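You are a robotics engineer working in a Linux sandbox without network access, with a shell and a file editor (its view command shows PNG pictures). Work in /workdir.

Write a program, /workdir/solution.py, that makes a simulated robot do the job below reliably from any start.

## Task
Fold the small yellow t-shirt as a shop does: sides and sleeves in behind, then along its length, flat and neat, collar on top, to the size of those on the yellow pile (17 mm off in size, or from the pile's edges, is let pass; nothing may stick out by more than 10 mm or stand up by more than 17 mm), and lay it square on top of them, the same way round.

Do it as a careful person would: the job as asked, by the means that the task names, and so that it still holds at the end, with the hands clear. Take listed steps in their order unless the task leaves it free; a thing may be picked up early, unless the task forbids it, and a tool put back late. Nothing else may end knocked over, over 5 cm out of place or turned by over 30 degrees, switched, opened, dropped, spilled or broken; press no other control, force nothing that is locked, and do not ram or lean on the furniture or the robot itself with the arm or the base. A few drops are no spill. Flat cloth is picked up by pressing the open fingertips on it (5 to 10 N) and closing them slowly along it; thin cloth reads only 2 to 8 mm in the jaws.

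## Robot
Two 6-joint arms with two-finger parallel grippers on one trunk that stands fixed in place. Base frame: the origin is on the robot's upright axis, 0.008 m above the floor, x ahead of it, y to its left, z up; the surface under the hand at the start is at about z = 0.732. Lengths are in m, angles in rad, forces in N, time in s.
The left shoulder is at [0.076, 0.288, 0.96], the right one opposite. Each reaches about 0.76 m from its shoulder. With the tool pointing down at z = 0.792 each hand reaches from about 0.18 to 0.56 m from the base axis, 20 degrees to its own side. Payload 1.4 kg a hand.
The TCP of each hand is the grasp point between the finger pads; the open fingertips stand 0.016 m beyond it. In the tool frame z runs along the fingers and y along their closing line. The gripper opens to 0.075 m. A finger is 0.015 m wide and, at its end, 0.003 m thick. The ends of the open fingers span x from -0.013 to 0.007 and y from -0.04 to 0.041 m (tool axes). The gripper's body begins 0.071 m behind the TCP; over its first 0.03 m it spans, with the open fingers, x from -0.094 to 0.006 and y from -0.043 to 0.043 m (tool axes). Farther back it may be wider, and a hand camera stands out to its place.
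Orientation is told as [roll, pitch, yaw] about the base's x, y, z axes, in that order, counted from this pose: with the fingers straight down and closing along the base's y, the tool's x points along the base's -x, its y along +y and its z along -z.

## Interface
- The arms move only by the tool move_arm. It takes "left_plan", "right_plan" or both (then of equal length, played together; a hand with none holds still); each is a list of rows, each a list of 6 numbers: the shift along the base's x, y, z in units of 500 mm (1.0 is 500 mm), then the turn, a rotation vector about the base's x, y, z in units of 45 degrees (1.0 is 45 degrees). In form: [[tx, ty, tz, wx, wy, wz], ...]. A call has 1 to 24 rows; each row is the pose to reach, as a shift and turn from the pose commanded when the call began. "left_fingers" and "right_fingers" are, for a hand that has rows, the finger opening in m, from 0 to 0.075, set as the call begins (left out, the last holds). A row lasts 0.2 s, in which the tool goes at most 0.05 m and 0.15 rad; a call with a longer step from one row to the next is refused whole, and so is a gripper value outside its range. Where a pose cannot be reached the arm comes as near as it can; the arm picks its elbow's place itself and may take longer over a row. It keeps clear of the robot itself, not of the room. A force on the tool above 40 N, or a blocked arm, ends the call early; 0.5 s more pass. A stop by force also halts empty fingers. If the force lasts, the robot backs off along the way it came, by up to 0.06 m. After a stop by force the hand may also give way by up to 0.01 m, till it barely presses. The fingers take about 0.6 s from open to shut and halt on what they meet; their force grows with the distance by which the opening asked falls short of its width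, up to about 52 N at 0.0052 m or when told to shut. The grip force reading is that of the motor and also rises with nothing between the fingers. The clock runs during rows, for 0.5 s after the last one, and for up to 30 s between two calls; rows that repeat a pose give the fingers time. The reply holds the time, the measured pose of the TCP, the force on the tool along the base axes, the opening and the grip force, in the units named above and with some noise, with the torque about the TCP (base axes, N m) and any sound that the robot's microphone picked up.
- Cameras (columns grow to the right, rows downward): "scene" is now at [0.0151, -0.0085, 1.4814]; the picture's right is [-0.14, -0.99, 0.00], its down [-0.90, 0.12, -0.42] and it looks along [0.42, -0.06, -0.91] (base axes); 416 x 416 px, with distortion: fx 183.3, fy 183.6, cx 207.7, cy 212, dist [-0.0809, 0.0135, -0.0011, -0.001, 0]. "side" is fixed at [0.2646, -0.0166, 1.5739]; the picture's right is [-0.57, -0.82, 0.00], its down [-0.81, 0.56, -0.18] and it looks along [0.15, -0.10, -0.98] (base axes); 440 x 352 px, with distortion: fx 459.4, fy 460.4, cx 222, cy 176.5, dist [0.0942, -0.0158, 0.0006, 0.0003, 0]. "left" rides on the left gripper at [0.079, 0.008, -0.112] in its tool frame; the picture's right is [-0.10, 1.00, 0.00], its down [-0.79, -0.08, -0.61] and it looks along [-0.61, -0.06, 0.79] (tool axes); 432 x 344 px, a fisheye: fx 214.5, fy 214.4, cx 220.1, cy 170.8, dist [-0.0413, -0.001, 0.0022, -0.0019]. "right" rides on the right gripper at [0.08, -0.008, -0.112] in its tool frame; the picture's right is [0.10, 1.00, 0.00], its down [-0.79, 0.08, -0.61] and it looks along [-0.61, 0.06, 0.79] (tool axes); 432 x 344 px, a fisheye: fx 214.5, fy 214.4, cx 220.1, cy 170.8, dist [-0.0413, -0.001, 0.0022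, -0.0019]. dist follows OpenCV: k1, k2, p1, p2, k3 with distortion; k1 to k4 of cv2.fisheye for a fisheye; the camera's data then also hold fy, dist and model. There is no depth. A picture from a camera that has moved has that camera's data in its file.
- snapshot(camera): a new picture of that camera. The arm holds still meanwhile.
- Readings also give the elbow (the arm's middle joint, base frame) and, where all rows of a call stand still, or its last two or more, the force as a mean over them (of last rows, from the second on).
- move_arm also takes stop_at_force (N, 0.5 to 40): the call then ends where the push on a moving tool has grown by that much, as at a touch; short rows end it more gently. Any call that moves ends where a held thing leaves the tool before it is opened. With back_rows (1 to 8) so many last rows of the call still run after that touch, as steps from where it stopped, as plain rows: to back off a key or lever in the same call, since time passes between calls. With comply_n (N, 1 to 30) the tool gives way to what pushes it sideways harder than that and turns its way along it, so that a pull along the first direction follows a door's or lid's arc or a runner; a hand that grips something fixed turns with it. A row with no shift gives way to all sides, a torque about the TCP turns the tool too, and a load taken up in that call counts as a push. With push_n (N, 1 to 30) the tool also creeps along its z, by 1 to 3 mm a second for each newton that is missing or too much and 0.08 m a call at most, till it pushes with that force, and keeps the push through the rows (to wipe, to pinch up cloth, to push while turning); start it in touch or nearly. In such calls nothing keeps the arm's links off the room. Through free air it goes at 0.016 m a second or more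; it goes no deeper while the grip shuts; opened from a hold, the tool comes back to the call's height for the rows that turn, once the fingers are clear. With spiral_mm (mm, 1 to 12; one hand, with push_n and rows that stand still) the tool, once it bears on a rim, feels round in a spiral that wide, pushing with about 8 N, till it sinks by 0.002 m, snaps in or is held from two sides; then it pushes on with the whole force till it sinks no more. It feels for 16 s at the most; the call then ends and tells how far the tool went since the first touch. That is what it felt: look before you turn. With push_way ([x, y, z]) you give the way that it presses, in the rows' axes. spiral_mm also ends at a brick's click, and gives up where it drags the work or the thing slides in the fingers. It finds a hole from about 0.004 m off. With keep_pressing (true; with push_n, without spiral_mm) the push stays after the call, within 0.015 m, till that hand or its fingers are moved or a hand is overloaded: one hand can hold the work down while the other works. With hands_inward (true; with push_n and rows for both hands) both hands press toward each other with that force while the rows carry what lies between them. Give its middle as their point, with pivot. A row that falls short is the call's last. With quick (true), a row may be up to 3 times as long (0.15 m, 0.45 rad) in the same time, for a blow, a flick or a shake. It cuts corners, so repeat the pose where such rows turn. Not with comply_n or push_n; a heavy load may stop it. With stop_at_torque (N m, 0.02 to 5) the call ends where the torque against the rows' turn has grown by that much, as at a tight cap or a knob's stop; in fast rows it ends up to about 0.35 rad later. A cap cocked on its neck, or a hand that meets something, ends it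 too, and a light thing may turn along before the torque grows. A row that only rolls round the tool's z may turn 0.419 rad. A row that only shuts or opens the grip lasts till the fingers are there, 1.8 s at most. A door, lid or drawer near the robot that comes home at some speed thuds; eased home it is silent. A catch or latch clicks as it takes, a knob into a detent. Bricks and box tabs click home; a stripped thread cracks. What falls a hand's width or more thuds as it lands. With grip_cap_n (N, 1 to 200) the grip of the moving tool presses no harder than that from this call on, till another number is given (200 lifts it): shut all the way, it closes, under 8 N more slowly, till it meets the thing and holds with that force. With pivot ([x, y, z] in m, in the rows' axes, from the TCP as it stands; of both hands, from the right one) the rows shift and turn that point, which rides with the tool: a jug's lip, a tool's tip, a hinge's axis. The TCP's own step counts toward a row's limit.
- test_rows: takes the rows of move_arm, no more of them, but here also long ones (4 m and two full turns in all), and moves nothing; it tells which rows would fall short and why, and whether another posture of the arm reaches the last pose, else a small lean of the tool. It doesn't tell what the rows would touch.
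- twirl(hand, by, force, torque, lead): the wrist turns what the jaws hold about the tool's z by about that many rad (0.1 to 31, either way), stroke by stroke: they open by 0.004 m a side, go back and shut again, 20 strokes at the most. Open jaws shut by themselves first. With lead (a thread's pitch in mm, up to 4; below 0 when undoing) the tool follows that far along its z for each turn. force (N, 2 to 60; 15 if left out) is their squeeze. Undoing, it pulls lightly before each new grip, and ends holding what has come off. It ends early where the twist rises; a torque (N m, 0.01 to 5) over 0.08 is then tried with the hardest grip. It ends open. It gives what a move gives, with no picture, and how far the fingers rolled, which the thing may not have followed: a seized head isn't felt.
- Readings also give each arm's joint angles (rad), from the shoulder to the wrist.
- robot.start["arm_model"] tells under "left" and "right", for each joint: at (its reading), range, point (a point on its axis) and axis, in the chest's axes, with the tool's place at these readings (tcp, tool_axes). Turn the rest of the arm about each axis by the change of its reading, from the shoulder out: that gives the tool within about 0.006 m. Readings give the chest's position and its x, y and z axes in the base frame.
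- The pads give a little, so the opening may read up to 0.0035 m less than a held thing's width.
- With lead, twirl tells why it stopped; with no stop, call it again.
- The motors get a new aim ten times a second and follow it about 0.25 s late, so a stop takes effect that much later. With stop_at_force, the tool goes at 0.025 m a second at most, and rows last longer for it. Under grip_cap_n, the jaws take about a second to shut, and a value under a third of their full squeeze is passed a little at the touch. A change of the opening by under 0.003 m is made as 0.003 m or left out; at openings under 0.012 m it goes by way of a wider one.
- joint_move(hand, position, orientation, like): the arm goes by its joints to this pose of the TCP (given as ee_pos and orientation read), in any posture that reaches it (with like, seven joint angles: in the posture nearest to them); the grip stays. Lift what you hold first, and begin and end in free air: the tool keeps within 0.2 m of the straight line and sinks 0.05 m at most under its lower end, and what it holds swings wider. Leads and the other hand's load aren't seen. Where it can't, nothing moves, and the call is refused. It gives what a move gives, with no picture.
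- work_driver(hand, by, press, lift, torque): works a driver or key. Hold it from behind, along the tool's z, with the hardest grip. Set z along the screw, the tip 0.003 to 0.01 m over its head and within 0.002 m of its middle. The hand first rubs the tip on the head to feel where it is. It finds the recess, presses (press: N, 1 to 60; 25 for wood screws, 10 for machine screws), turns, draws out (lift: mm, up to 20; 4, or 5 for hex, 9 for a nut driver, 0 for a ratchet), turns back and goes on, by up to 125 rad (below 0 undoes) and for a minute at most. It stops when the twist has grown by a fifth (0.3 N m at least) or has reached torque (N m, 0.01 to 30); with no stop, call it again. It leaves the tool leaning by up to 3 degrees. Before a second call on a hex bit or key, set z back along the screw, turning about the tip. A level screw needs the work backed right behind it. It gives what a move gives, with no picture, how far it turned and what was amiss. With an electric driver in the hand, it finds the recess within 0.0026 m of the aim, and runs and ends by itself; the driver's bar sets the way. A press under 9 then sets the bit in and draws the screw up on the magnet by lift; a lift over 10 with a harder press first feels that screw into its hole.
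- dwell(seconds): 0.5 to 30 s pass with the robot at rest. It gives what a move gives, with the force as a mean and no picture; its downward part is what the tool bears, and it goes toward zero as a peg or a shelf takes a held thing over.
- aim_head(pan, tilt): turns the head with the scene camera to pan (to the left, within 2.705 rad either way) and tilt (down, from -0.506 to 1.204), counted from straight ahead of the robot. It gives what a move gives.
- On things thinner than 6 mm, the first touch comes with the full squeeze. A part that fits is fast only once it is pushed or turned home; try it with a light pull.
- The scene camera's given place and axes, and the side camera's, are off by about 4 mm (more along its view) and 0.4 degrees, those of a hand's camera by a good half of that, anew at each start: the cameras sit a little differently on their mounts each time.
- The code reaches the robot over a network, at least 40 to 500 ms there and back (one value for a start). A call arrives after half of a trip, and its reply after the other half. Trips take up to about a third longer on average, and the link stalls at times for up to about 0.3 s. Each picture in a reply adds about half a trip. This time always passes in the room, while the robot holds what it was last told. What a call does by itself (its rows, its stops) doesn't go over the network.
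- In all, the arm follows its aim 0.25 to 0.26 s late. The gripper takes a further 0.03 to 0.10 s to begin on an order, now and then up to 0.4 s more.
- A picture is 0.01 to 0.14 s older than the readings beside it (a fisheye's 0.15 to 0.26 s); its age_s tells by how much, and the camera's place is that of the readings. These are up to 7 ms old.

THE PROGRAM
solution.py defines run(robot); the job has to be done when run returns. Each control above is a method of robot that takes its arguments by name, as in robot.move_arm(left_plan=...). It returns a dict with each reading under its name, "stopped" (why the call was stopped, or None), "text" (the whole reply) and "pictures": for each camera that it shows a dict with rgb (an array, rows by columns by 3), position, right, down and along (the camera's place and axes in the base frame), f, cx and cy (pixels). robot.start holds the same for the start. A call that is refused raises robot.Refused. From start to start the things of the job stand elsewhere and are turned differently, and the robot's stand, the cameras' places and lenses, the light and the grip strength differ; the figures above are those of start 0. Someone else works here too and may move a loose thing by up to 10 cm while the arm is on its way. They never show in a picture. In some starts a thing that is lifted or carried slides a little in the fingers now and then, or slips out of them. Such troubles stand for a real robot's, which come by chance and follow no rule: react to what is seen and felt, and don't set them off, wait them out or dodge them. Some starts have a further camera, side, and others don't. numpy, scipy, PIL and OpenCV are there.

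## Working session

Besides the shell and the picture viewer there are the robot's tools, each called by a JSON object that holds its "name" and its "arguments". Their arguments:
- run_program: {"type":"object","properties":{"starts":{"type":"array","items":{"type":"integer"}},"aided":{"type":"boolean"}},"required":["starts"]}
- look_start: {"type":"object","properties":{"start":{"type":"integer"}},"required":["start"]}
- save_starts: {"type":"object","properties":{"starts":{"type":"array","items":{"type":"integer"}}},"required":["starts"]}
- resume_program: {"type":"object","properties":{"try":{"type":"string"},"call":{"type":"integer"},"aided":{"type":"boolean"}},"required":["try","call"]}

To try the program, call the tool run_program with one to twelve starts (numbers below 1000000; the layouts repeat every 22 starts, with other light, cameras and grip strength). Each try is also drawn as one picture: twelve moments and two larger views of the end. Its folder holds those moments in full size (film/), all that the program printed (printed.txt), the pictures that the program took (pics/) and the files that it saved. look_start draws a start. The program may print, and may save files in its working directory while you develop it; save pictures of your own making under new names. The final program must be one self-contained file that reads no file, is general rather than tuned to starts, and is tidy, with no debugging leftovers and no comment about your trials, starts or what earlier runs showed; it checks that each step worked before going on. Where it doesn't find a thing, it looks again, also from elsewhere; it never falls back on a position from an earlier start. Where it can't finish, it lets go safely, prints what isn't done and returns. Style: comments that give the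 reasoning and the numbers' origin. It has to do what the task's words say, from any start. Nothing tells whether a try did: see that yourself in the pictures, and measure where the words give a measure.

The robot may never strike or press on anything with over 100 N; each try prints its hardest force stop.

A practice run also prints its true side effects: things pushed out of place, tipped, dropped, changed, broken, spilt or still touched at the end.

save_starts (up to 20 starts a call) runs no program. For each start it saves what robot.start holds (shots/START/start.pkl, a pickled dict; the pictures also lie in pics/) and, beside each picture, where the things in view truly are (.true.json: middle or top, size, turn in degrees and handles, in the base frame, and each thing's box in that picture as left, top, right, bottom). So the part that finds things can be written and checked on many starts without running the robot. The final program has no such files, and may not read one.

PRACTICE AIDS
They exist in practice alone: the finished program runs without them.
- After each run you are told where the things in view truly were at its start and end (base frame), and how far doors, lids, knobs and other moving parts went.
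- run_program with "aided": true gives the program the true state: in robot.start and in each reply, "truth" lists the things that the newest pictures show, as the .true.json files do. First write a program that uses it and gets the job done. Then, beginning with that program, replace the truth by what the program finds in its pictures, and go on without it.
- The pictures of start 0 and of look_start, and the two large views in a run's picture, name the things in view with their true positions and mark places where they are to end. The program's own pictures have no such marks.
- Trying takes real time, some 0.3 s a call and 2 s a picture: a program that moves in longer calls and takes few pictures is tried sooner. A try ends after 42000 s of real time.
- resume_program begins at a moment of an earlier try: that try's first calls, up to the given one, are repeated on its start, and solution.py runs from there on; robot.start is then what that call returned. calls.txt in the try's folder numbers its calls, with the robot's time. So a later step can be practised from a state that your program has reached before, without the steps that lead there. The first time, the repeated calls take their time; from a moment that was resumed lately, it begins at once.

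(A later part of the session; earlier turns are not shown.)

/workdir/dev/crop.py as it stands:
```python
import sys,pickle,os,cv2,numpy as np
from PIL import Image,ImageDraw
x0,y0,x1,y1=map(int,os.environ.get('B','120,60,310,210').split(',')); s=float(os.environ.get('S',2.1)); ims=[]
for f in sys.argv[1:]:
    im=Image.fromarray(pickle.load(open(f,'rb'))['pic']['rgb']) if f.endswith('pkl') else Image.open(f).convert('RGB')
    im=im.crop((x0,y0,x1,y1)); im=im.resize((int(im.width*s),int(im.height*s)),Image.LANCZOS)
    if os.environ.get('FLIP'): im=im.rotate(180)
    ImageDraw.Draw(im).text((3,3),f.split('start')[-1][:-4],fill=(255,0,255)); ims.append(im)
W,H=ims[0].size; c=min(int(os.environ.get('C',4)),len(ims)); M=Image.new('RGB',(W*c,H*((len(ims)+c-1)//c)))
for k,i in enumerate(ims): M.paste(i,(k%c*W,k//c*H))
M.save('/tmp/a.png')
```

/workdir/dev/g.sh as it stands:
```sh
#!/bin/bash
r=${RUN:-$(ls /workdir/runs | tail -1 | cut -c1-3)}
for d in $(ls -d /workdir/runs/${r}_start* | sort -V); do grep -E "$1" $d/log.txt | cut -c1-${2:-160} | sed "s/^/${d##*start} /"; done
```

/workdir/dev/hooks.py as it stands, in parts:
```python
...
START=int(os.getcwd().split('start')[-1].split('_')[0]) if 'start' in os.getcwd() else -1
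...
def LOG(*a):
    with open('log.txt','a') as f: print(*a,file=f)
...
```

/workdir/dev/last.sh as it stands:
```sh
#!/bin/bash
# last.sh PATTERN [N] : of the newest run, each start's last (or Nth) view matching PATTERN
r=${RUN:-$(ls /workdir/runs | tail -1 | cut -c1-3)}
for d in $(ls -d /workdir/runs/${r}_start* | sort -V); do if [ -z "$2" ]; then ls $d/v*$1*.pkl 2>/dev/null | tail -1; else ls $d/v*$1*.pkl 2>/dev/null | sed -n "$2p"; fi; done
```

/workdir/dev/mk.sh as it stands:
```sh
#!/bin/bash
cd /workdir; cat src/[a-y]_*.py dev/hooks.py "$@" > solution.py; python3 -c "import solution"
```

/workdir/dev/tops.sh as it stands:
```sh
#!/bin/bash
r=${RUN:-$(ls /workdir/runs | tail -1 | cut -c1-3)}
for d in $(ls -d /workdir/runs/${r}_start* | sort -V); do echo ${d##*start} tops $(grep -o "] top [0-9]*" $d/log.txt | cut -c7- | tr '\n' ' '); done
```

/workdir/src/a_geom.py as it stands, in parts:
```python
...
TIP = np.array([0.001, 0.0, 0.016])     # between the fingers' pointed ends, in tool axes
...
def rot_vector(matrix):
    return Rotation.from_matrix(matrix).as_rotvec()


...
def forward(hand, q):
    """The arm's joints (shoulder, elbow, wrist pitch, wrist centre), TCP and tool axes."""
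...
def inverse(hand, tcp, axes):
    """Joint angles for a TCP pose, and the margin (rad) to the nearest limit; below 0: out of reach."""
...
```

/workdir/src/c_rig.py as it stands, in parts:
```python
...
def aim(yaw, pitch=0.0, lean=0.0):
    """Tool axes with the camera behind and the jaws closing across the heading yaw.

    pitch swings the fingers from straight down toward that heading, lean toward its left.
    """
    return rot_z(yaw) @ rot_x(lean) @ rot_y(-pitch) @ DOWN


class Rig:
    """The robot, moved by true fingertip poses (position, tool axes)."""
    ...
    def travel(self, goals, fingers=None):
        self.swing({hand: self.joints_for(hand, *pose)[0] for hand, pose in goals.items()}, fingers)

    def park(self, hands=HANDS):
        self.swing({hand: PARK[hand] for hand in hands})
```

{"name": "run_program", "arguments": {"starts": [19,41,63,85,107,129,151,173,195,217,239,261], "aided": true}}

```text
start 19: the program ran to its end; ended at 108 s after 43 calls; force stops 0; side effects: none; picture: runs/015_start19/film.png
truly, at the start (base frame, m): small yellow t-shirt middle [0.449, -0.004, 0.744], its own corners (two of the hem, then the upper outer ends) [[0.207, -0.155, 0.743], [0.229, 0.178, 0.744], [0.58, 0.24, 0.744], [0.546, -0.263, 0.744]], the middle of its top edge [0.651, -0.017, 0.743], 100% lying open
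truly, at the end (base frame, m): small yellow t-shirt middle [0.43, 0.002, 0.751], its own corners (two of the hem, then the upper outer ends) [[0.215, -0.009, 0.766], [0.212, 0.044, 0.762], [0.528, -0.075, 0.784], [0.534, 0.029, 0.76]], the middle of its top edge [0.63, -0.016, 0.743], 43% lying open; folded yellow t-shirt middle [0.341, -0.481, 0.773], turned -123.0 degrees; folded yellow t-shirt middle [0.351, -0.478, 0.752], turned -126.0 degrees

start 41: the program ran to its end; ended at 106 s after 43 calls; force stops 0; side effects: none; picture: runs/015_start41/film.png
truly, at the start (base frame, m): small yellow t-shirt middle [0.449, -0.004, 0.751], its own corners (two of the hem, then the upper outer ends) [[0.207, -0.155, 0.75], [0.229, 0.178, 0.751], [0.58, 0.24, 0.751], [0.546, -0.263, 0.751]], the middle of its top edge [0.651, -0.017, 0.75], 100% lying open; folded yellow t-shirt middle [0.341, -0.481, 0.78], turned -123.0 degrees; folded yellow t-shirt middle [0.351, -0.478, 0.759], turned -126.0 degrees
truly, at the end (base frame, m): small yellow t-shirt middle [0.428, -0.005, 0.757], its own corners (two of the hem, then the upper outer ends) [[0.209, 0.011, 0.761], [0.212, 0.027, 0.775], [0.53, -0.104, 0.761], [0.527, 0.028, 0.767]], the middle of its top edge [0.629, -0.021, 0.75], 43% lying open; folded yellow t-shirt middle [0.341, -0.481, 0.78], turned -123.0 degrees; folded yellow t-shirt middle [0.351, -0.478, 0.759], turned -126.0 degrees

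start 63: the program ran to its end; ended at 95 s after 43 calls; force stops 0; side effects: none; picture: runs/015_start63/film.png
truly, at the start (base frame, m): small yellow t-shirt middle [0.449, -0.004, 0.745], its own corners (two of the hem, then the upper outer ends) [[0.207, -0.155, 0.744], [0.229, 0.178, 0.745], [0.58, 0.24, 0.745], [0.546, -0.263, 0.745]], the middle of its top edge [0.651, -0.017, 0.744], 100% lying open; folded yellow t-shirt middle [0.341, -0.481, 0.774], turned -123.0 degrees; folded yellow t-shirt middle [0.351, -0.478, 0.752], turned -126.0 degrees
truly, at the end (base frame, m): small yellow t-shirt middle [0.433, 0.001, 0.752], its own corners (two of the hem, then the upper outer ends) [[0.213, -0.005, 0.774], [0.225, 0.027, 0.769], [0.536, -0.086, 0.773], [0.516, 0.036, 0.766]], the middle of its top edge [0.635, -0.012, 0.744], 43% lying open; folded yellow t-shirt middle [0.341, -0.481, 0.774], turned -123.0 degrees; folded yellow t-shirt middle [0.351, -0.478, 0.752], turned -126.0 degrees

start 85: the program ran to its end; ended at 101 s after 43 calls; force stops 0; side effects: none; picture: runs/015_start85/film.png
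truly, at the start (base frame, m): small yellow t-shirt middle [0.449, -0.004, 0.741], its own corners (two of the hem, then the upper outer ends) [[0.207, -0.155, 0.741], [0.229, 0.178, 0.741], [0.58, 0.24, 0.742], [0.546, -0.263, 0.742]], the middle of its top edge [0.651, -0.017, 0.741], 100% lying open; folded yellow t-shirt middle [0.341, -0.481, 0.77], turned -123.0 degrees; folded yellow t-shirt middle [0.351, -0.478, 0.749], turned -126.0 degrees
truly, at the end (base frame, m): small yellow t-shirt middle [0.431, -0.002, 0.748], its own corners (two of the hem, then the upper outer ends) [[0.215, -0.04, 0.761], [0.209, 0.044, 0.759], [0.524, -0.102, 0.747], [0.523, 0.044, 0.757]], the middle of its top edge [0.634, -0.009, 0.741], 45% lying open; folded yellow t-shirt middle [0.341, -0.481, 0.77], turned -123.0 degrees; folded yellow t-shirt middle [0.351, -0.478, 0.749], turned -126.0 degrees

start 107: the program ran to its end; ended at 94 s after 43 calls; force stops 0; side effects: none; picture: runs/015_start107/film.png
truly, at the start (base frame, m): small yellow t-shirt middle [0.449, -0.004, 0.738], its own corners (two of the hem, then the upper outer ends) [[0.207, -0.155, 0.737], [0.229, 0.178, 0.737], [0.58, 0.24, 0.738], [0.546, -0.263, 0.738]], the middle of its top edge [0.651, -0.017, 0.737], 100% lying open; folded yellow t-shirt middle [0.341, -0.481, 0.766], turned -123.0 degrees; folded yellow t-shirt middle [0.351, -0.478, 0.745], turned -126.0 degrees
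truly, at the end (base frame, m): small yellow t-shirt middle [0.434, -0.003, 0.745], its own corners (two of the hem, then the upper outer ends) [[0.223, -0.023, 0.753], [0.214, 0.017, 0.761], [0.533, -0.04, 0.772], [0.557, 0.043, 0.744]], the middle of its top edge [0.634, -0.011, 0.737], 42% lying open; folded yellow t-shirt middle [0.341, -0.481, 0.766], turned -123.0 degrees; folded yellow t-shirt middle [0.351, -0.478, 0.745], turned -126.0 degrees

start 129: the program ran to its end; ended at 98 s after 43 calls; force stops 0; side effects: none; picture: runs/015_start129/film.png
truly, at the start (base frame, m): small yellow t-shirt middle [0.449, -0.004, 0.75], its own corners (two of the hem, then the upper outer ends) [[0.207, -0.155, 0.75], [0.229, 0.178, 0.75], [0.58, 0.24, 0.751], [0.546, -0.263, 0.75]], the middle of its top edge [0.651, -0.017, 0.75], 100% lying open; folded yellow t-shirt middle [0.341, -0.481, 0.779], turned -123.0 degrees; folded yellow t-shirt middle [0.351, -0.478, 0.758], turned -126.0 degrees
truly, at the end (base frame, m): small yellow t-shirt middle [0.425, -0.005, 0.757], its own corners (two of the hem, then the upper outer ends) [[0.212, -0.013, 0.773], [0.205, 0.022, 0.769], [0.515, -0.108, 0.755], [0.535, 0.021, 0.758]], the middle of its top edge [0.625, -0.018, 0.75], 41% lying open; folded yellow t-shirt middle [0.341, -0.481, 0.779], turned -123.0 degrees; folded yellow t-shirt middle [0.351, -0.478, 0.758], turned -126.0 degrees

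start 151: the program ran to its end; ended at 94 s after 43 calls; force stops 0; side effects: none; picture: runs/015_start151/film.png
truly, at the start (base frame, m): small yellow t-shirt middle [0.449, -0.004, 0.752], its own corners (two of the hem, then the upper outer ends) [[0.207, -0.155, 0.752], [0.229, 0.178, 0.752], [0.58, 0.24, 0.753], [0.546, -0.263, 0.752]], the middle of its top edge [0.651, -0.017, 0.751], 100% lying open; folded yellow t-shirt middle [0.341, -0.481, 0.781], turned -123.0 degrees; folded yellow t-shirt middle [0.351, -0.478, 0.76], turned -126.0 degrees
truly, at the end (base frame, m): small yellow t-shirt middle [0.443, -0.015, 0.756], its own corners (two of the hem, then the upper outer ends) [[0.208, -0.144, 0.751], [0.222, 0.112, 0.768], [0.565, 0.007, 0.766], [0.551, -0.246, 0.752]], the middle of its top edge [0.645, 0.004, 0.751], 80% lying open; folded yellow t-shirt middle [0.341, -0.481, 0.781], turned -123.0 degrees; folded yellow t-shirt middle [0.351, -0.478, 0.76], turned -126.0 degrees

start 173: the program crashed; ended at 69 s after 34 calls; force stops 0; side effects: none; picture: runs/015_start173/film.png
truly, at the start (base frame, m): small yellow t-shirt middle [0.449, -0.004, 0.739], its own corners (two of the hem, then the upper outer ends) [[0.207, -0.155, 0.739], [0.229, 0.178, 0.739], [0.58, 0.24, 0.74], [0.546, -0.263, 0.74]], the middle of its top edge [0.651, -0.017, 0.739], 100% lying open; folded yellow t-shirt middle [0.341, -0.481, 0.768], turned -123.0 degrees; folded yellow t-shirt middle [0.351, -0.478, 0.747], turned -126.0 degrees
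truly, at the end (base frame, m): small yellow t-shirt middle [0.425, 0.018, 0.746], its own corners (two of the hem, then the upper outer ends) [[0.203, -0.039, 0.758], [0.21, 0.125, 0.756], [0.546, 0.092, 0.755], [0.527, -0.003, 0.76]], the middle of its top edge [0.624, -0.02, 0.739], 51% lying open
Traceback (most recent call last):
  File "solution.py", line 732, in run
    view=fold2(rig,F2,1,V,extra=0.006); profile(rig,F2)
  File "solution.py", line 723, in fold2
    for h in H: rig.park([h])
                ~~~~~~~~^^^^^
  File "solution.py", line 505, in park
    self.swing({hand: PARK[hand] for hand in hands})
    ~~~~~~~~~~^^^^^^^^^^^^^^^^^^^^^^^^^^^^^^^^^^^^^^
  File "solution.py", line 499, in swing
    raise Trouble("an arm was stopped on its way: " + stopped)
<run_path>.Trouble: an arm was stopped on its way: right hand out of reach, approached as far as the arm can: row 4 (row 4: the arm would meet the other arm; short by 0.035 m and 0.087 rad)

start 195: the program ran to its end; ended at 111 s after 44 calls; force stops 4, the hardest at 82 N; side effects: none; picture: runs/015_start195/film.png
truly, at the start (base frame, m): small yellow t-shirt middle [0.449, -0.004, 0.737], its own corners (two of the hem, then the upper outer ends) [[0.207, -0.155, 0.737], [0.229, 0.178, 0.737], [0.58, 0.24, 0.738], [0.546, -0.263, 0.738]], the middle of its top edge [0.651, -0.017, 0.737], 100% lying open; folded yellow t-shirt middle [0.341, -0.481, 0.766], turned -123.0 degrees; folded yellow t-shirt middle [0.351, -0.478, 0.745], turned -126.0 degrees
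truly, at the end (base frame, m): small yellow t-shirt middle [0.418, 0.023, 0.743], its own corners (two of the hem, then the upper outer ends) [[0.183, -0.02, 0.742], [0.209, 0.092, 0.763], [0.514, -0.063, 0.758], [0.514, 0.06, 0.752]], the middle of its top edge [0.618, -0.008, 0.737], 51% lying open; folded yellow t-shirt middle [0.341, -0.481, 0.766], turned -123.0 degrees; folded yellow t-shirt middle [0.351, -0.478, 0.745], turned -126.0 degrees

start 217: the program ran to its end; ended at 96 s after 43 calls; force stops 0; side effects: none; picture: runs/015_start217/film.png
truly, at the start (base frame, m): small yellow t-shirt middle [0.449, -0.004, 0.746], its own corners (two of the hem, then the upper outer ends) [[0.207, -0.155, 0.746], [0.229, 0.178, 0.746], [0.58, 0.24, 0.747], [0.546, -0.263, 0.747]], the middle of its top edge [0.651, -0.017, 0.746], 100% lying open; folded yellow t-shirt middle [0.341, -0.481, 0.775], turned -123.0 degrees; folded yellow t-shirt middle [0.351, -0.478, 0.754], turned -126.0 degrees
truly, at the end (base frame, m): small yellow t-shirt middle [0.424, 0.002, 0.755], its own corners (two of the hem, then the upper outer ends) [[0.206, -0.009, 0.77], [0.205, 0.042, 0.774], [0.523, -0.07, 0.786], [0.545, 0.047, 0.769]], the middle of its top edge [0.625, -0.014, 0.746], 42% lying open; folded yellow t-shirt middle [0.341, -0.481, 0.775], turned -123.0 degrees; folded yellow t-shirt middle [0.351, -0.478, 0.754], turned -126.0 degrees

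start 239: the program crashed; ended at 77 s after 34 calls; force stops 0; side effects: ww tee is still touched; picture: runs/015_start239/film.png
truly, at the start (base frame, m): small yellow t-shirt middle [0.449, -0.004, 0.744], its own corners (two of the hem, then the upper outer ends) [[0.207, -0.155, 0.743], [0.229, 0.178, 0.744], [0.58, 0.24, 0.744], [0.546, -0.263, 0.744]], the middle of its top edge [0.651, -0.017, 0.743], 100% lying open; folded yellow t-shirt middle [0.341, -0.481, 0.773], turned -123.0 degrees; folded yellow t-shirt middle [0.351, -0.478, 0.751], turned -126.0 degrees
truly, at the end (base frame, m): small yellow t-shirt middle [0.463, -0.025, 0.755], its own corners (two of the hem, then the upper outer ends) [[0.352, -0.099, 0.769], [0.368, -0.077, 0.772], [0.524, -0.079, 0.779], [0.528, 0.023, 0.754]], the middle of its top edge [0.631, -0.027, 0.743], 33% lying open; folded yellow t-shirt middle [0.351, -0.478, 0.751], turned -126.0 degrees; folded yellow t-shirt middle [0.341, -0.481, 0.773], turned -123.0 degrees
Traceback (most recent call last):
  File "solution.py", line 732, in run
    view=fold2(rig,F2,1,V,extra=0.006); profile(rig,F2)
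  File "solution.py", line 723, in fold2
    for h in H: rig.park([h])
                ~~~~~~~~^^^^^
  File "solution.py", line 505, in park
    self.swing({hand: PARK[hand] for hand in hands})
    ~~~~~~~~~~^^^^^^^^^^^^^^^^^^^^^^^^^^^^^^^^^^^^^^
  File "solution.py", line 499, in swing
    raise Trouble("an arm was stopped on its way: " + stopped)
<run_path>.Trouble: an arm was stopped on its way: right hand out of reach, approached as far as the arm can: row 5 (row 5: the arm would meet the other arm; short by 0.02 m and 0.07 rad)

start 261: the program ran to its end; ended at 108 s after 43 calls; force stops 0; side effects: none; picture: runs/015_start261/film.png
truly, at the start (base frame, m): small yellow t-shirt middle [0.449, -0.004, 0.744], its own corners (two of the hem, then the upper outer ends) [[0.207, -0.155, 0.743], [0.229, 0.178, 0.743], [0.58, 0.24, 0.744], [0.546, -0.263, 0.744]], the middle of its top edge [0.651, -0.017, 0.743], 100% lying open; folded yellow t-shirt middle [0.341, -0.481, 0.772], turned -123.0 degrees; folded yellow t-shirt middle [0.351, -0.478, 0.751], turned -126.0 degrees
truly, at the end (base frame, m): small yellow t-shirt middle [0.439, -0.033, 0.747], its own corners (two of the hem, then the upper outer ends) [[0.205, -0.148, 0.743], [0.224, 0.027, 0.764], [0.533, -0.073, 0.779], [0.546, -0.25, 0.743]], the middle of its top edge [0.643, 0.0, 0.743], 74% lying open; folded yellow t-shirt middle [0.341, -0.481, 0.772], turned -123.0 degrees; folded yellow t-shirt middle [0.351, -0.478, 0.751], turned -126.0 degrees
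```

```bash
cd /workdir; dev/g.sh "^RES" 210; dev/tops.sh; W=200 H=400 R=0.00125 C=8 python3 dev/vw.py $(dev/last.sh side_park)
```

```text
19 RES -1 {} gap [2.0, 2.5] edge [67 77 83 87 85]   
19 RES 1 {} gap [1.8, 1.9] edge [86 91 90 87 86]   
41 RES -1 {'k': 0.55, 'nk': 0.7} gap [2.3, 2.6] edge [70 75 82 87 88]   
41 RES 1 {'k': 0.55, 'nk': 0.7} gap [2.0, 2.6] edge [76 87 88 84 87]   
63 RES -1 {'k': 0.9, 'nk': 1.0} gap [2.2, 2.0] edge [64 76 81 81 79]   
63 RES 1 {'k': 0.9, 'nk': 1.0} gap [1.8, 2.0] edge [77 87 89 84 83]   
85 RES -1 {'t': 0.85, 'nv': 0.02} gap [2.1, 2.1] edge [64 79 83 84 84]   right hand out of reach, approached as far as the arm can: row 6 (row 6: the arm is stretched; short by 0.01 m and 0.0 rad)
85 RES 1 {'t': 0.85, 'nv': 0.02} gap [2.1, 2.7] edge [91 88 86 86 87]   
107 RES -1 {'t': 0.4, 'nv': 0.006} gap [1.9, 2.6] edge [59 73 80 82 79]   
107 RES 1 {'t': 0.4, 'nv': 0.006} gap [1.9, 2.6] edge [55 78 85 87 86]   
129 RES -1 {'op': 0.04, 'nop': 0.036} gap [2.7, 2.9] edge [58 71 78 82 89]   
129 RES 1 {'op': 0.04, 'nop': 0.036} gap [2.2, 3.2] edge [58 77 83 83 86]   
151 RES -1 {'out': -0.006, 'nyaw': 1.2} gap [0.0, 0.0] edge [165 167 165 252 146] left hand out of reach, approached as far as the arm can: row 1 (row 1: the arm would meet the robot's body; short by 0.007 m and 0.
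151 RES 1 {'out': -0.006, 'nyaw': 1.2} gap [1.9, 3.7] edge [110 110 118 111  99]  right hand out of reach, approached as far as the arm can: row 7 (row 7: the arm would meet the robot's body; short by 0.005 m and 0
173 RES -1 {'a1': 0.6, 'nyaw1': 1.1} gap [2.2, 1.9] edge [58 74 82 88 90]  left hand out of reach, approached as far as the arm can: row 11 (row 11: the arm would meet the robot's body; short by 0.011 m and 0.035 r
195 RES -1 {'a0': 0.3, 'np0': 0.3, 'np1': 1.1} gap [0.0, 1.6] edge [51 60 68 77 72] left hand out of reach, approached as far as the arm can: row 3 (row 3: the arm would meet the robot's body; short by 0.008 m and 
195 RES 1 {'a0': 0.3, 'np0': 0.3, 'np1': 1.1} gap [1.6, 1.6] edge [81 91 92 89 82]  stopped in row 14 (right hand): the force on the tool passed its limit at 81 N (the readings are from after the stop); the command
217 RES -1 {'hend': 0.024, 'nh': 0.024, 'ndu': -0.008} gap [2.1, 2.7] edge [69 76 80 83 80]   
217 RES 1 {'hend': 0.024, 'nh': 0.024, 'ndu': -0.008} gap [1.9, 1.9] edge [72 81 88 90 89]   
239 RES -1 {'hend': 0.01, 'nh': 0.008, 'ndu': -0.008} gap [2.4, 2.6] edge [51 69 79 85 90]   
261 RES -1 {'op2': 0.045, 'sweep': 0.05, 'nyaw': 1.2, 'nyaw1': 1.7} gap [0.0, 0.0] edge [165 166 166 252 145] left hand out of reach, approached as far as the arm can: row 1 (row 1: the arm would meet the robot's b
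261 RES 1 {'op2': 0.045, 'sweep': 0.05, 'nyaw': 1.2, 'nyaw1': 1.7} gap [1.9, 1.9] edge [74 86 86 86 82]   
19 tops 33 50
41 tops 38 33
63 tops 42 41
85 tops 36 35
107 tops 49 42
129 tops 39 41
151 tops 13 53
173 tops 42
195 tops 30 39
217 tops 39 48
239 tops 52
261 tops 14 44
```

View /tmp/a.png

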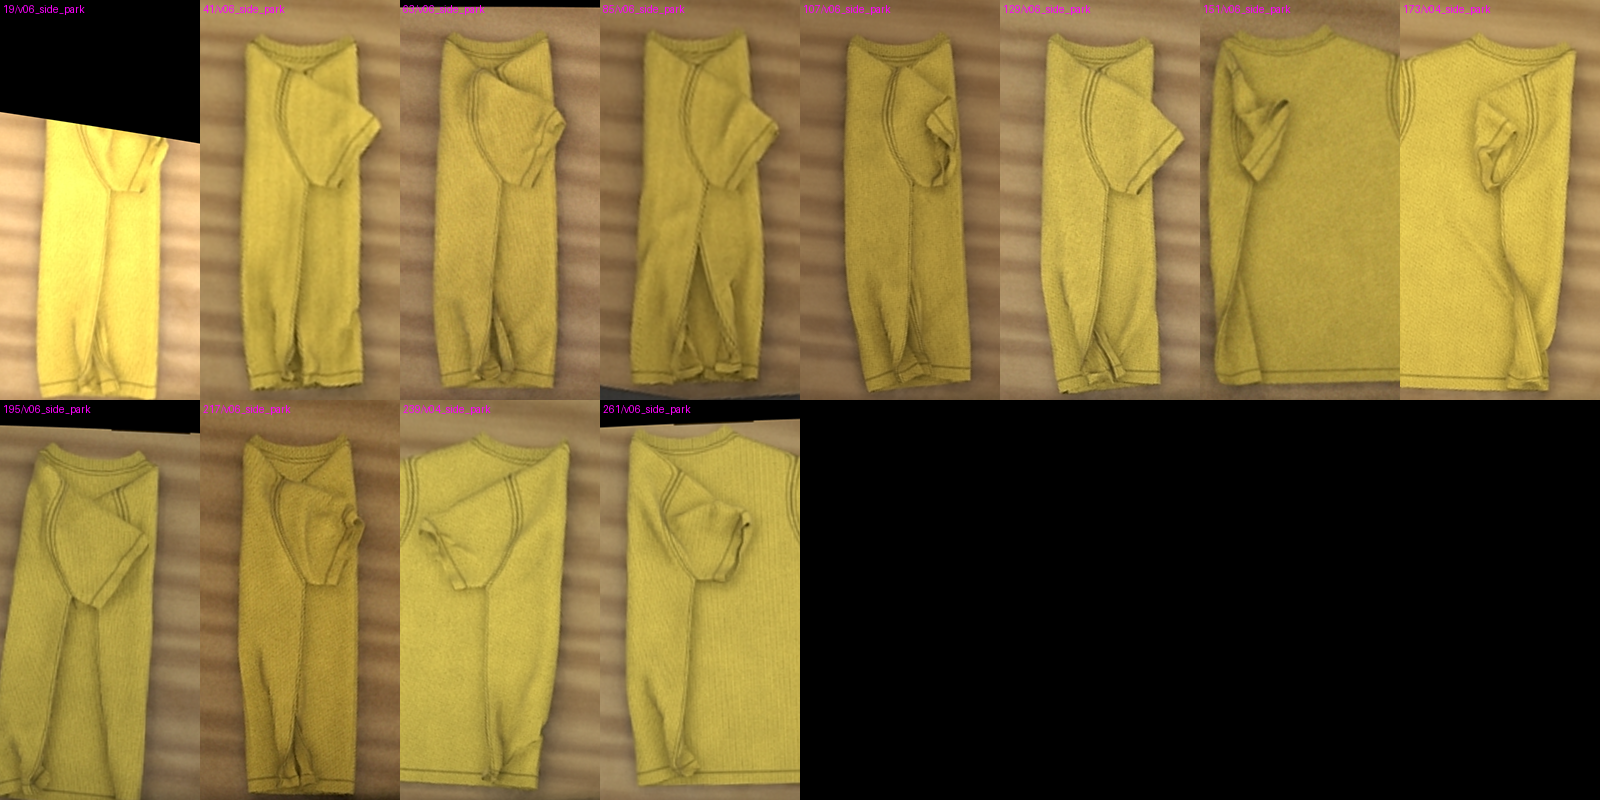

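```bash
cd /workdir && B=60,10,380,250 S=1.25 FLIP=1 python3 dev/crop.py $(for s in 41 85 129 217; do ls runs/015_start$s/v01_right*; done) $(for s in 41 85 129 217; do ls runs/015_start$s/*prof*; done)
```

```text
(no output)
```

View /tmp/a.png

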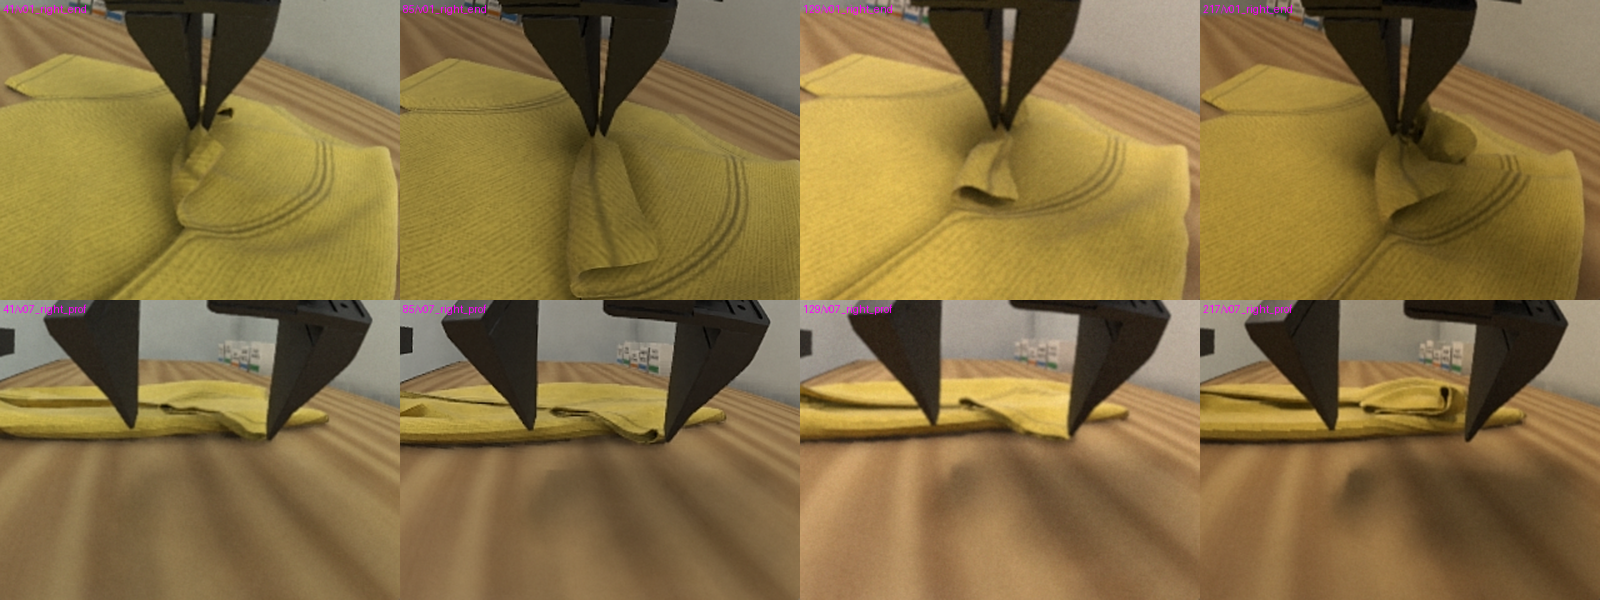

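```bash
cd /workdir && export RUN=014; B=40,0,400,290 S=1.1 FLIP=1 python3 dev/crop.py $(dev/last.sh right_pturn) $(dev/last.sh right_play | sed -n '2p;4p;7p;8p'); dev/g.sh "RES place" 80
```

```text
41 RES place {'over': 0.01} gap 4.3 
63 RES place {'over': 0.05} gap 4.0 
85 RES place {'a1': 0.1} gap 3.2 
107 RES place {'op': 0.03, 'a0': 0.15} gap 3.7 right hand out of reach, approached a
129 RES place {'op2': 0.06, 'sweep': 0.04} gap 3.4 right hand out of reach, approach
151 RES place {'pw': 1.0} gap 3.7 
173 RES place {'op': 0.05, 'a0': 0.5} gap 6.7 right hand out of reach, approached as
195 RES place {} gap 3.2 right hand out of reach, approached as far as the arm can: 
```

View /tmp/a.png

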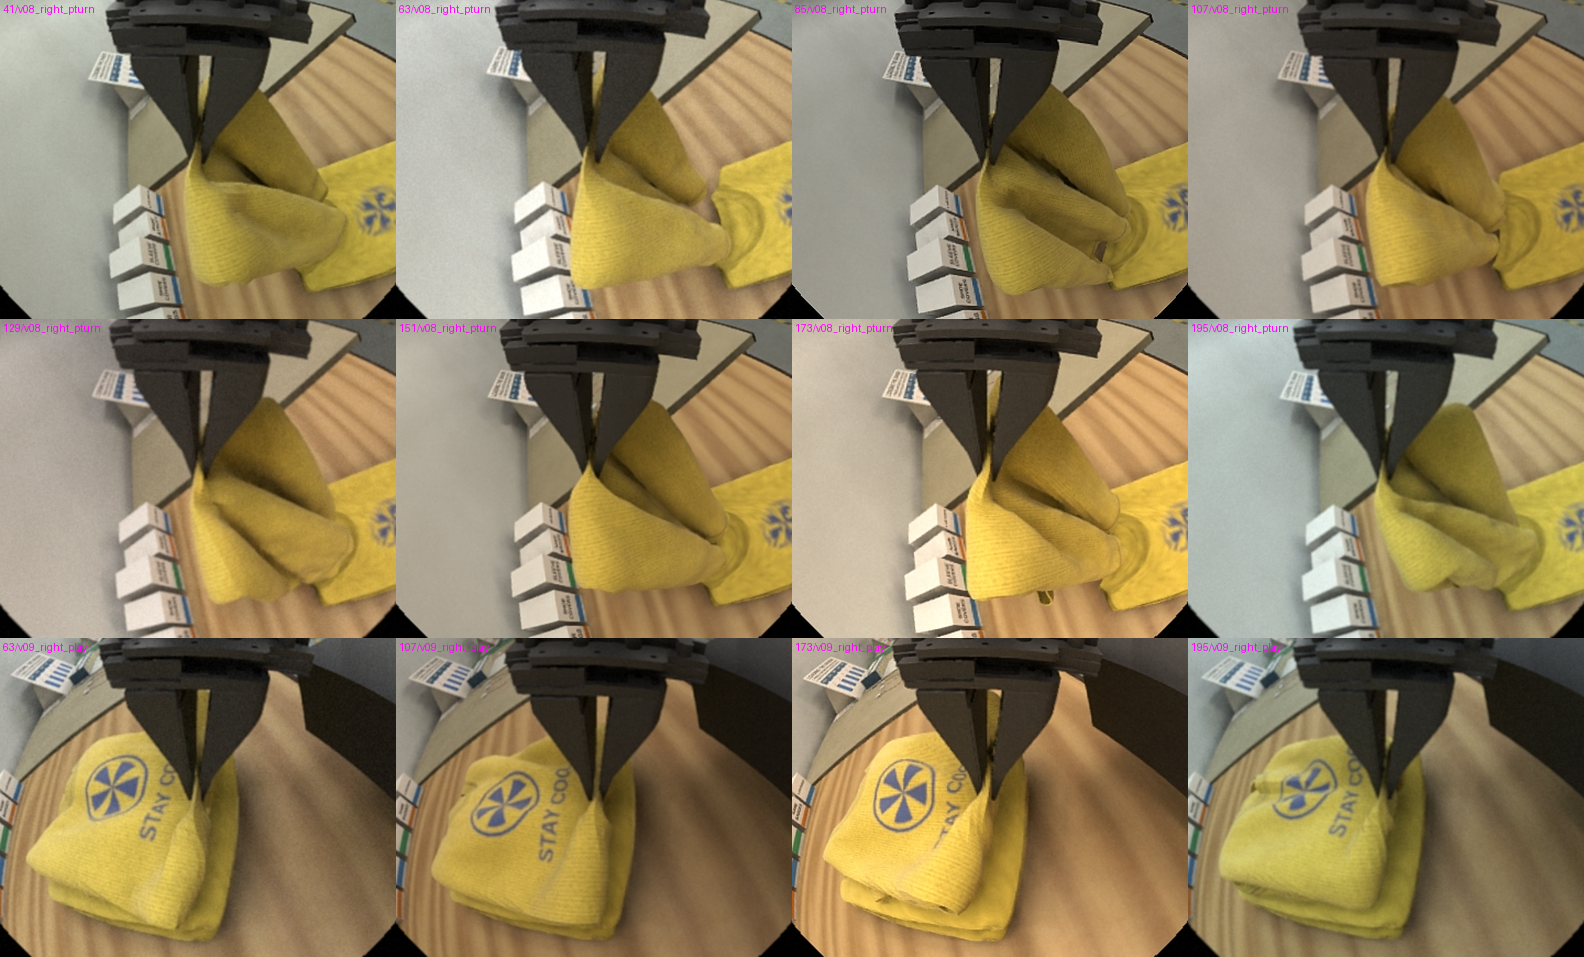

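```bash
cd /workdir && cat > dev/e8.py <<'E'
def run(robot):
    rig=Rig(robot); rig.park(); out=[]; rng=np.random.default_rng(0); h='right'
    for y in (-0.05,-0.36,-0.42,-0.48,-0.55):
      for yaw0 in ((1.57,0.8,0.0) if y>-0.1 else (-1.57,-0.8)):
        rig.travel({h:(np.array([0.36,y,0.93]),aim(yaw0,0.1))})
        for k in range(22):
            yaw=yaw0+rng.uniform(-0.5,0.4); p=rng.uniform(-0.2,0.7) if y<-0.1 else rng.uniform(0.2,0.7); l=rng.uniform(-0.3,0.6)*(1 if yaw0<0 else -1); z=rng.uniform(0.735,0.86); yy=y+rng.uniform(-0.03,0.03)
            A=aim(yaw,p,l); tcp,axes=rig.asked[h]; xs=0.33-0.01*np.arange(24)
            rows=[np.append((np.array([x,yy,z])-A@TIP-tcp)/0.5,rot_vector(A@axes.T)/(np.pi/4)).tolist() for x in xs]
            r=robot.test_rows(right_plan=rows)
            if not out: LOG({k:str(v)[:600] for k,v in r.items()})
            out.append((yy,z,yaw,p,l,r['text']))
    pickle.dump(out,open('probe.pkl','wb'))
E
dev/mk.sh dev/e8.py
```

```text
(no output)
```

{"name": "run_program", "arguments": {"starts": [19], "aided": true}}

```text
start 19: the program ran to its end; ended at 119 s after 254 calls; force stops 0; side effects: none; picture: runs/016_start19/film.png
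truly, at the start (base frame, m): small yellow t-shirt middle [0.449, -0.004, 0.744], its own corners (two of the hem, then the upper outer ends) [[0.207, -0.155, 0.743], [0.229, 0.178, 0.744], [0.58, 0.24, 0.744], [0.546, -0.263, 0.744]], the middle of its top edge [0.651, -0.017, 0.743], 100% lying open
truly, at the end (base frame, m): small yellow t-shirt middle [0.449, -0.004, 0.744], its own corners (two of the hem, then the upper outer ends) [[0.207, -0.155, 0.743], [0.229, 0.178, 0.744], [0.58, 0.24, 0.744], [0.546, -0.263, 0.744]], the middle of its top edge [0.651, -0.017, 0.743], 100% lying open; folded yellow t-shirt middle [0.341, -0.481, 0.773], turned -123.0 degrees; folded yellow t-shirt middle [0.351, -0.478, 0.752], turned -126.0 degrees; shoe cover box middle [0.734, -0.6, 0.779], turned -100.0 degrees; sleeve cover box middle [0.723, -0.675, 0.787], turned -98.0 degrees; ear plug box middle [0.745, -0.526, 0.772], turned -96.0 degrees; name badge box middle [0.713, -0.749, 0.772], turned -96.0 degrees
```

```bash
cd /workdir && cat runs/016_start19/log.txt | cut -c1-1500; python3 -c "
import pickle
o=pickle.load(open('runs/016_start19/probe.pkl','rb'))
for k in (5,70,150): print(o[k][-1][:500])"
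```

```text
{'stopped': 'None', 'text': "right hand would fall short: row 14, 15, 16, 17, 18, 19, 20, 21, 22, 23, 24 (row 14: the arm would meet the robot's body; short by 0.008 m and 0.0 rad; no clear posture reaches the last pose from here)", 'right hand would fall short': "row 14, 15, 16, 17, 18, 19, 20, 21, 22, 23, 24 (row 14: the arm would meet the robot's body; short by 0.008 m and 0.0 rad; no clear posture reaches the last pose from here)", 'truth': "[{'name': 'small yellow t-shirt', 'centre': [0.449, -0.004, 0.744], 'corners': [[0.229, 0.178, 0.744], [0.207, -0.155, 0.743], [0.546, -0.263, 0.744], [0.58, 0.24, 0.744]], 'top_z': 0.751, 'own_corners': [[0.207, -0.155, 0.743], [0.229, 0.178, 0.744], [0.58, 0.24, 0.744], [0.546, -0.263, 0.744]], 'lies_open': 1.0, 'neck': [0.651, -0.017, 0.743]}]", 'pictures': '{}'}
right hand would fall short: row 8, 9, 10, 11, 12, 13, 14, 15, 16, 17, 18, 19, 20, 21, 22, 23, 24 (row 8: the arm would meet the robot's body; short by 0.006 m and 0.0 rad; no clear posture reaches the last pose from here)
right hand would fall short: row 12, 13, 14, 15, 16, 17, 18, 19, 20, 21, 22, 23, 24 (row 12: the arm would meet the robot's body; short by 0.005 m and 0.0 rad; no clear posture reaches the last pose from here)
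right hand would fall short: row 13, 14, 15, 16, 17, 18, 19, 20, 21, 22, 23, 24 (row 13: the arm would meet the robot's body; short by 0.006 m and 0.0 rad; no clear posture reaches the last pose from here; it does with the tool turned by [0.07, -0.227, 0.122] rad about the base axes)
```

```bash
cd /workdir && cat > dev/plate.py <<'E'
import pickle,re
exec(open('/workdir/src/a_geom.py').read()); exec(open('/workdir/src/c_rig.py').read())
from scipy.optimize import least_squares
o=pickle.load(open('runs/016_start19/probe.pkl','rb')); D=[]; free=[]
for y,z,yaw,p,l,t in o:
    m=re.search(r"\(row (\d+): ([^;]*); short by ([\d.]+)",t)
    if m and 'body' in m[2]: D.append((0.33-0.01*(int(m[1])-1)+float(m[3]),y,z,yaw,p,l))
    else: free.append((0.33-0.01*(int(m[1])-2) if m else 0.1,y,z,yaw,p,l))
D=np.array(D); free=np.array(free); np.set_printoptions(suppress=True,precision=3,linewidth=160)
for y in (-0.05,-0.36,-0.42,-0.48,-0.55): print(y,(abs(D[:,1]-y)<0.03).sum(),(abs(free[:,1]-y)<0.03).sum(), D[abs(D[:,1]-y)<0.03,0].mean())
def clear(x,D):
    fx,z0,z1,ye,rc,rr,rw,rb,cx,cz,ry,rz,rx,bx,bz,by=x; out=[]
    for X,y,z,yaw,p,l in D:
        A=aim(yaw,p,l); tcp=np.array([X,y,z])-A@TIP; q=inverse('right',tcp,A)[0]; J=forward('right',q)[0]
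        P=np.vstack([tcp+np.array([[cx,-0.008,cz],[rx,ry,rz],[rx,-ry,rz],[bx,by,bz],[bx,-by,bz]])@A.T,J[3],J[2]]); R=np.array([rc,rr,rr,rb,rb,rw,rw])
        d=np.stack([P[:,0]-fx,abs(P[:,1])-ye,np.maximum(z0-P[:,2],P[:,2]-z1)],1)
        out.append(np.linalg.norm(d.clip(0),axis=1)+d.max(1).clip(None,0)-R)
    return np.array(out)
x0=np.array([0.135,0.86,0.89,0.45,0.03,0.02,0.04,0.03,0.08,-0.12,0.05,-0.11,-0.04,-0.07,-0.1,0.02]); best=None
for k in range(4):
    r=least_squares(lambda x:np.concatenate([clear(x,D).min(1)/0.003,clear(x,free).min(1).clip(None,0)/0.003,(x-x0)/0.03]),x0+np.random.default_rng(k).normal(0,0.01,16)*(k>0),loss='soft_l1',max_nfev=40)
    if best is None or r.cost<best.cost: best=r
c=clear(best.x,D); print(best.x,best.cost,np.percentile(c.min(1),[0,5,50,95,100]),np.bincount(c.argmin(1)))
E
python3 dev/plate.py
```

```text
-0.05 66 0 0.2410757575757576
-0.36 40 4 0.24202500000000002
-0.42 43 1 0.2192093023255814
-0.48 25 19 0.2008
-0.55 9 35 0.20344444444444446
[ 0.147  0.802  0.859  0.423  0.032  0.053  0.052  0.052  0.082 -0.131  0.031 -0.048 -0.02  -0.078 -0.068  0.027] 198.79842423387925 [-0.014 -0.009 -0.     0.013  0.031] [48 49 69  8  7  2]
```

```bash
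cd /workdir && cat > /tmp/p.py <<'E'
exec(open('dev/plate.py').read().split('def clear')[0])
d=D[(D[:,1]>-0.1)&(D[:,3]>1.15)]; print(d[np.argsort(d[:,5])])
d=D[(D[:,1]<-0.38)&(D[:,3]<-1.3)&(D[:,2]>0.77)]; print(d[np.argsort(d[:,1])])
d=free[(free[:,1]>-0.52)&(free[:,3]<-1.3)&(free[:,2]>0.77)]; print(d[np.argsort(d[:,1])])
E
python3 /tmp/p.py | tail -n +6
```

```text
[[ 0.237 -0.052  0.854  1.453  0.51  -0.596]
 [ 0.266 -0.041  0.821  1.415  0.699 -0.583]
 [ 0.235 -0.031  0.846  1.931  0.274 -0.575]
 [ 0.28  -0.074  0.781  1.675  0.3   -0.548]
 [ 0.284 -0.036  0.749  1.731  0.556 -0.539]
 [ 0.276 -0.036  0.74   1.555  0.421 -0.538]
 [ 0.229 -0.059  0.852  1.349  0.443 -0.501]
 [ 0.281 -0.06   0.742  1.778  0.32  -0.489]
 [ 0.28  -0.036  0.739  1.804  0.201 -0.472]
 [ 0.221 -0.064  0.85   1.502  0.316 -0.422]
 [ 0.258 -0.077  0.764  1.205  0.425 -0.417]
 [ 0.25  -0.024  0.803  1.891  0.503 -0.357]
 [ 0.268 -0.03   0.746  1.871  0.314 -0.261]
 [ 0.249 -0.057  0.777  1.584  0.361 -0.235]
 [ 0.25  -0.055  0.772  1.228  0.632 -0.187]
 [ 0.215 -0.055  0.833  1.752  0.449 -0.176]
 [ 0.208 -0.05   0.854  1.636  0.664 -0.096]
 [ 0.205 -0.048  0.825  1.69   0.394  0.178]
 [ 0.208 -0.062  0.808  1.434  0.299  0.218]
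 [ 0.208 -0.031  0.737  1.643  0.335  0.263]
 [ 0.203 -0.021  0.843  1.905  0.684  0.287]]
[[ 0.127 -0.544  0.789 -2.058  0.545  0.147]
 [ 0.221 -0.492  0.789 -1.732  0.647  0.017]
 [ 0.246 -0.487  0.802 -1.7    0.605  0.474]
 [ 0.12  -0.471  0.838 -1.552  0.182 -0.073]
 [ 0.258 -0.459  0.797 -1.341  0.617  0.377]
 [ 0.259 -0.459  0.776 -2.067  0.399  0.391]
 [ 0.256 -0.457  0.79  -1.769  0.165  0.482]
 [ 0.194 -0.45   0.79  -1.735 -0.01   0.068]
 [ 0.201 -0.449  0.836 -2.001  0.281 -0.151]
 [ 0.218 -0.437  0.779 -1.733  0.226 -0.105]
 [ 0.207 -0.434  0.846 -1.633  0.438 -0.015]
 [ 0.221 -0.427  0.775 -1.529  0.511 -0.131]
 [ 0.209 -0.416  0.819 -1.832  0.576 -0.056]
 [ 0.228 -0.413  0.783 -1.816  0.634  0.075]
 [ 0.211 -0.413  0.788 -1.691  0.141 -0.193]
 [ 0.234 -0.409  0.817 -2.064  0.449  0.309]
 [ 0.209 -0.406  0.808 -1.472  0.394 -0.224]
 [ 0.207 -0.405  0.818 -1.468  0.186 -0.177]
 [ 0.206 -0.405  0.849 -1.922  0.42   0.02 ]
 [ 0.276 -0.397  0.791 -1.965  0.023  0.426]
 [ 0.152 -0.384  0.857 -2.054  0.322 -0.128]]
[[ 0.1   -0.507  0.792 -1.639  0.294 -0.036]
 [ 0.1   -0.495  0.814 -2.07   0.369 -0.029]
 [ 0.1   -0.486  0.849 -1.879 -0.083 -0.187]
 [ 0.1   -0.474  0.827 -1.804  0.336  0.02 ]
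 [ 0.1   -0.471  0.806 -2.002  0.142 -0.006]
 [ 0.34  -0.353  0.816 -2.059  0.442  0.345]]
```

```bash
cd /workdir && cat > dev/e8.py <<'E'
def run(robot):
    rig=Rig(robot); rig.park(); out=[]; rng=np.random.default_rng(START); h='right'; op={19:0.04,41:0.025,63:0.04,85:0.0}[START]
    for y,yaw0,n in ((0.1,1.5,30),(0.0,1.5,40),(-0.1,1.5,40),(-0.05,0.7,20),(-0.36,-1.4,20),(-0.43,-1.57,50),(-0.48,-1.57,40),(-0.53,-1.8,20)):
        rig.travel({h:(np.array([0.36,y,0.93]),aim(yaw0,0.1))},fingers=op)
        for k in range(n):
            yaw=yaw0+rng.uniform(-0.45,0.45); p=rng.uniform(-0.5,0.5) if y<-0.2 else rng.uniform(0.3,0.8); l=rng.uniform(-0.4,0.4); z=rng.uniform(0.73,0.8)+0.04*(y<-0.2)+0.07*(k%4==0); yy=y+rng.uniform(-0.03,0.03)
            A=aim(yaw,p,l); tcp,axes=rig.asked[h]; xs=0.29-0.007*np.arange(24)
            rows=[np.append((np.array([x,yy,z])-A@TIP-tcp)/0.5,rot_vector(A@axes.T)/(np.pi/4)).tolist() for x in xs]
            out.append((yy,z,yaw,p,l,op,robot.test_rows(right_plan=rows)['text']))
    pickle.dump(out,open('probe.pkl','wb'))
E
dev/mk.sh dev/e8.py
```

```text
(no output)
```

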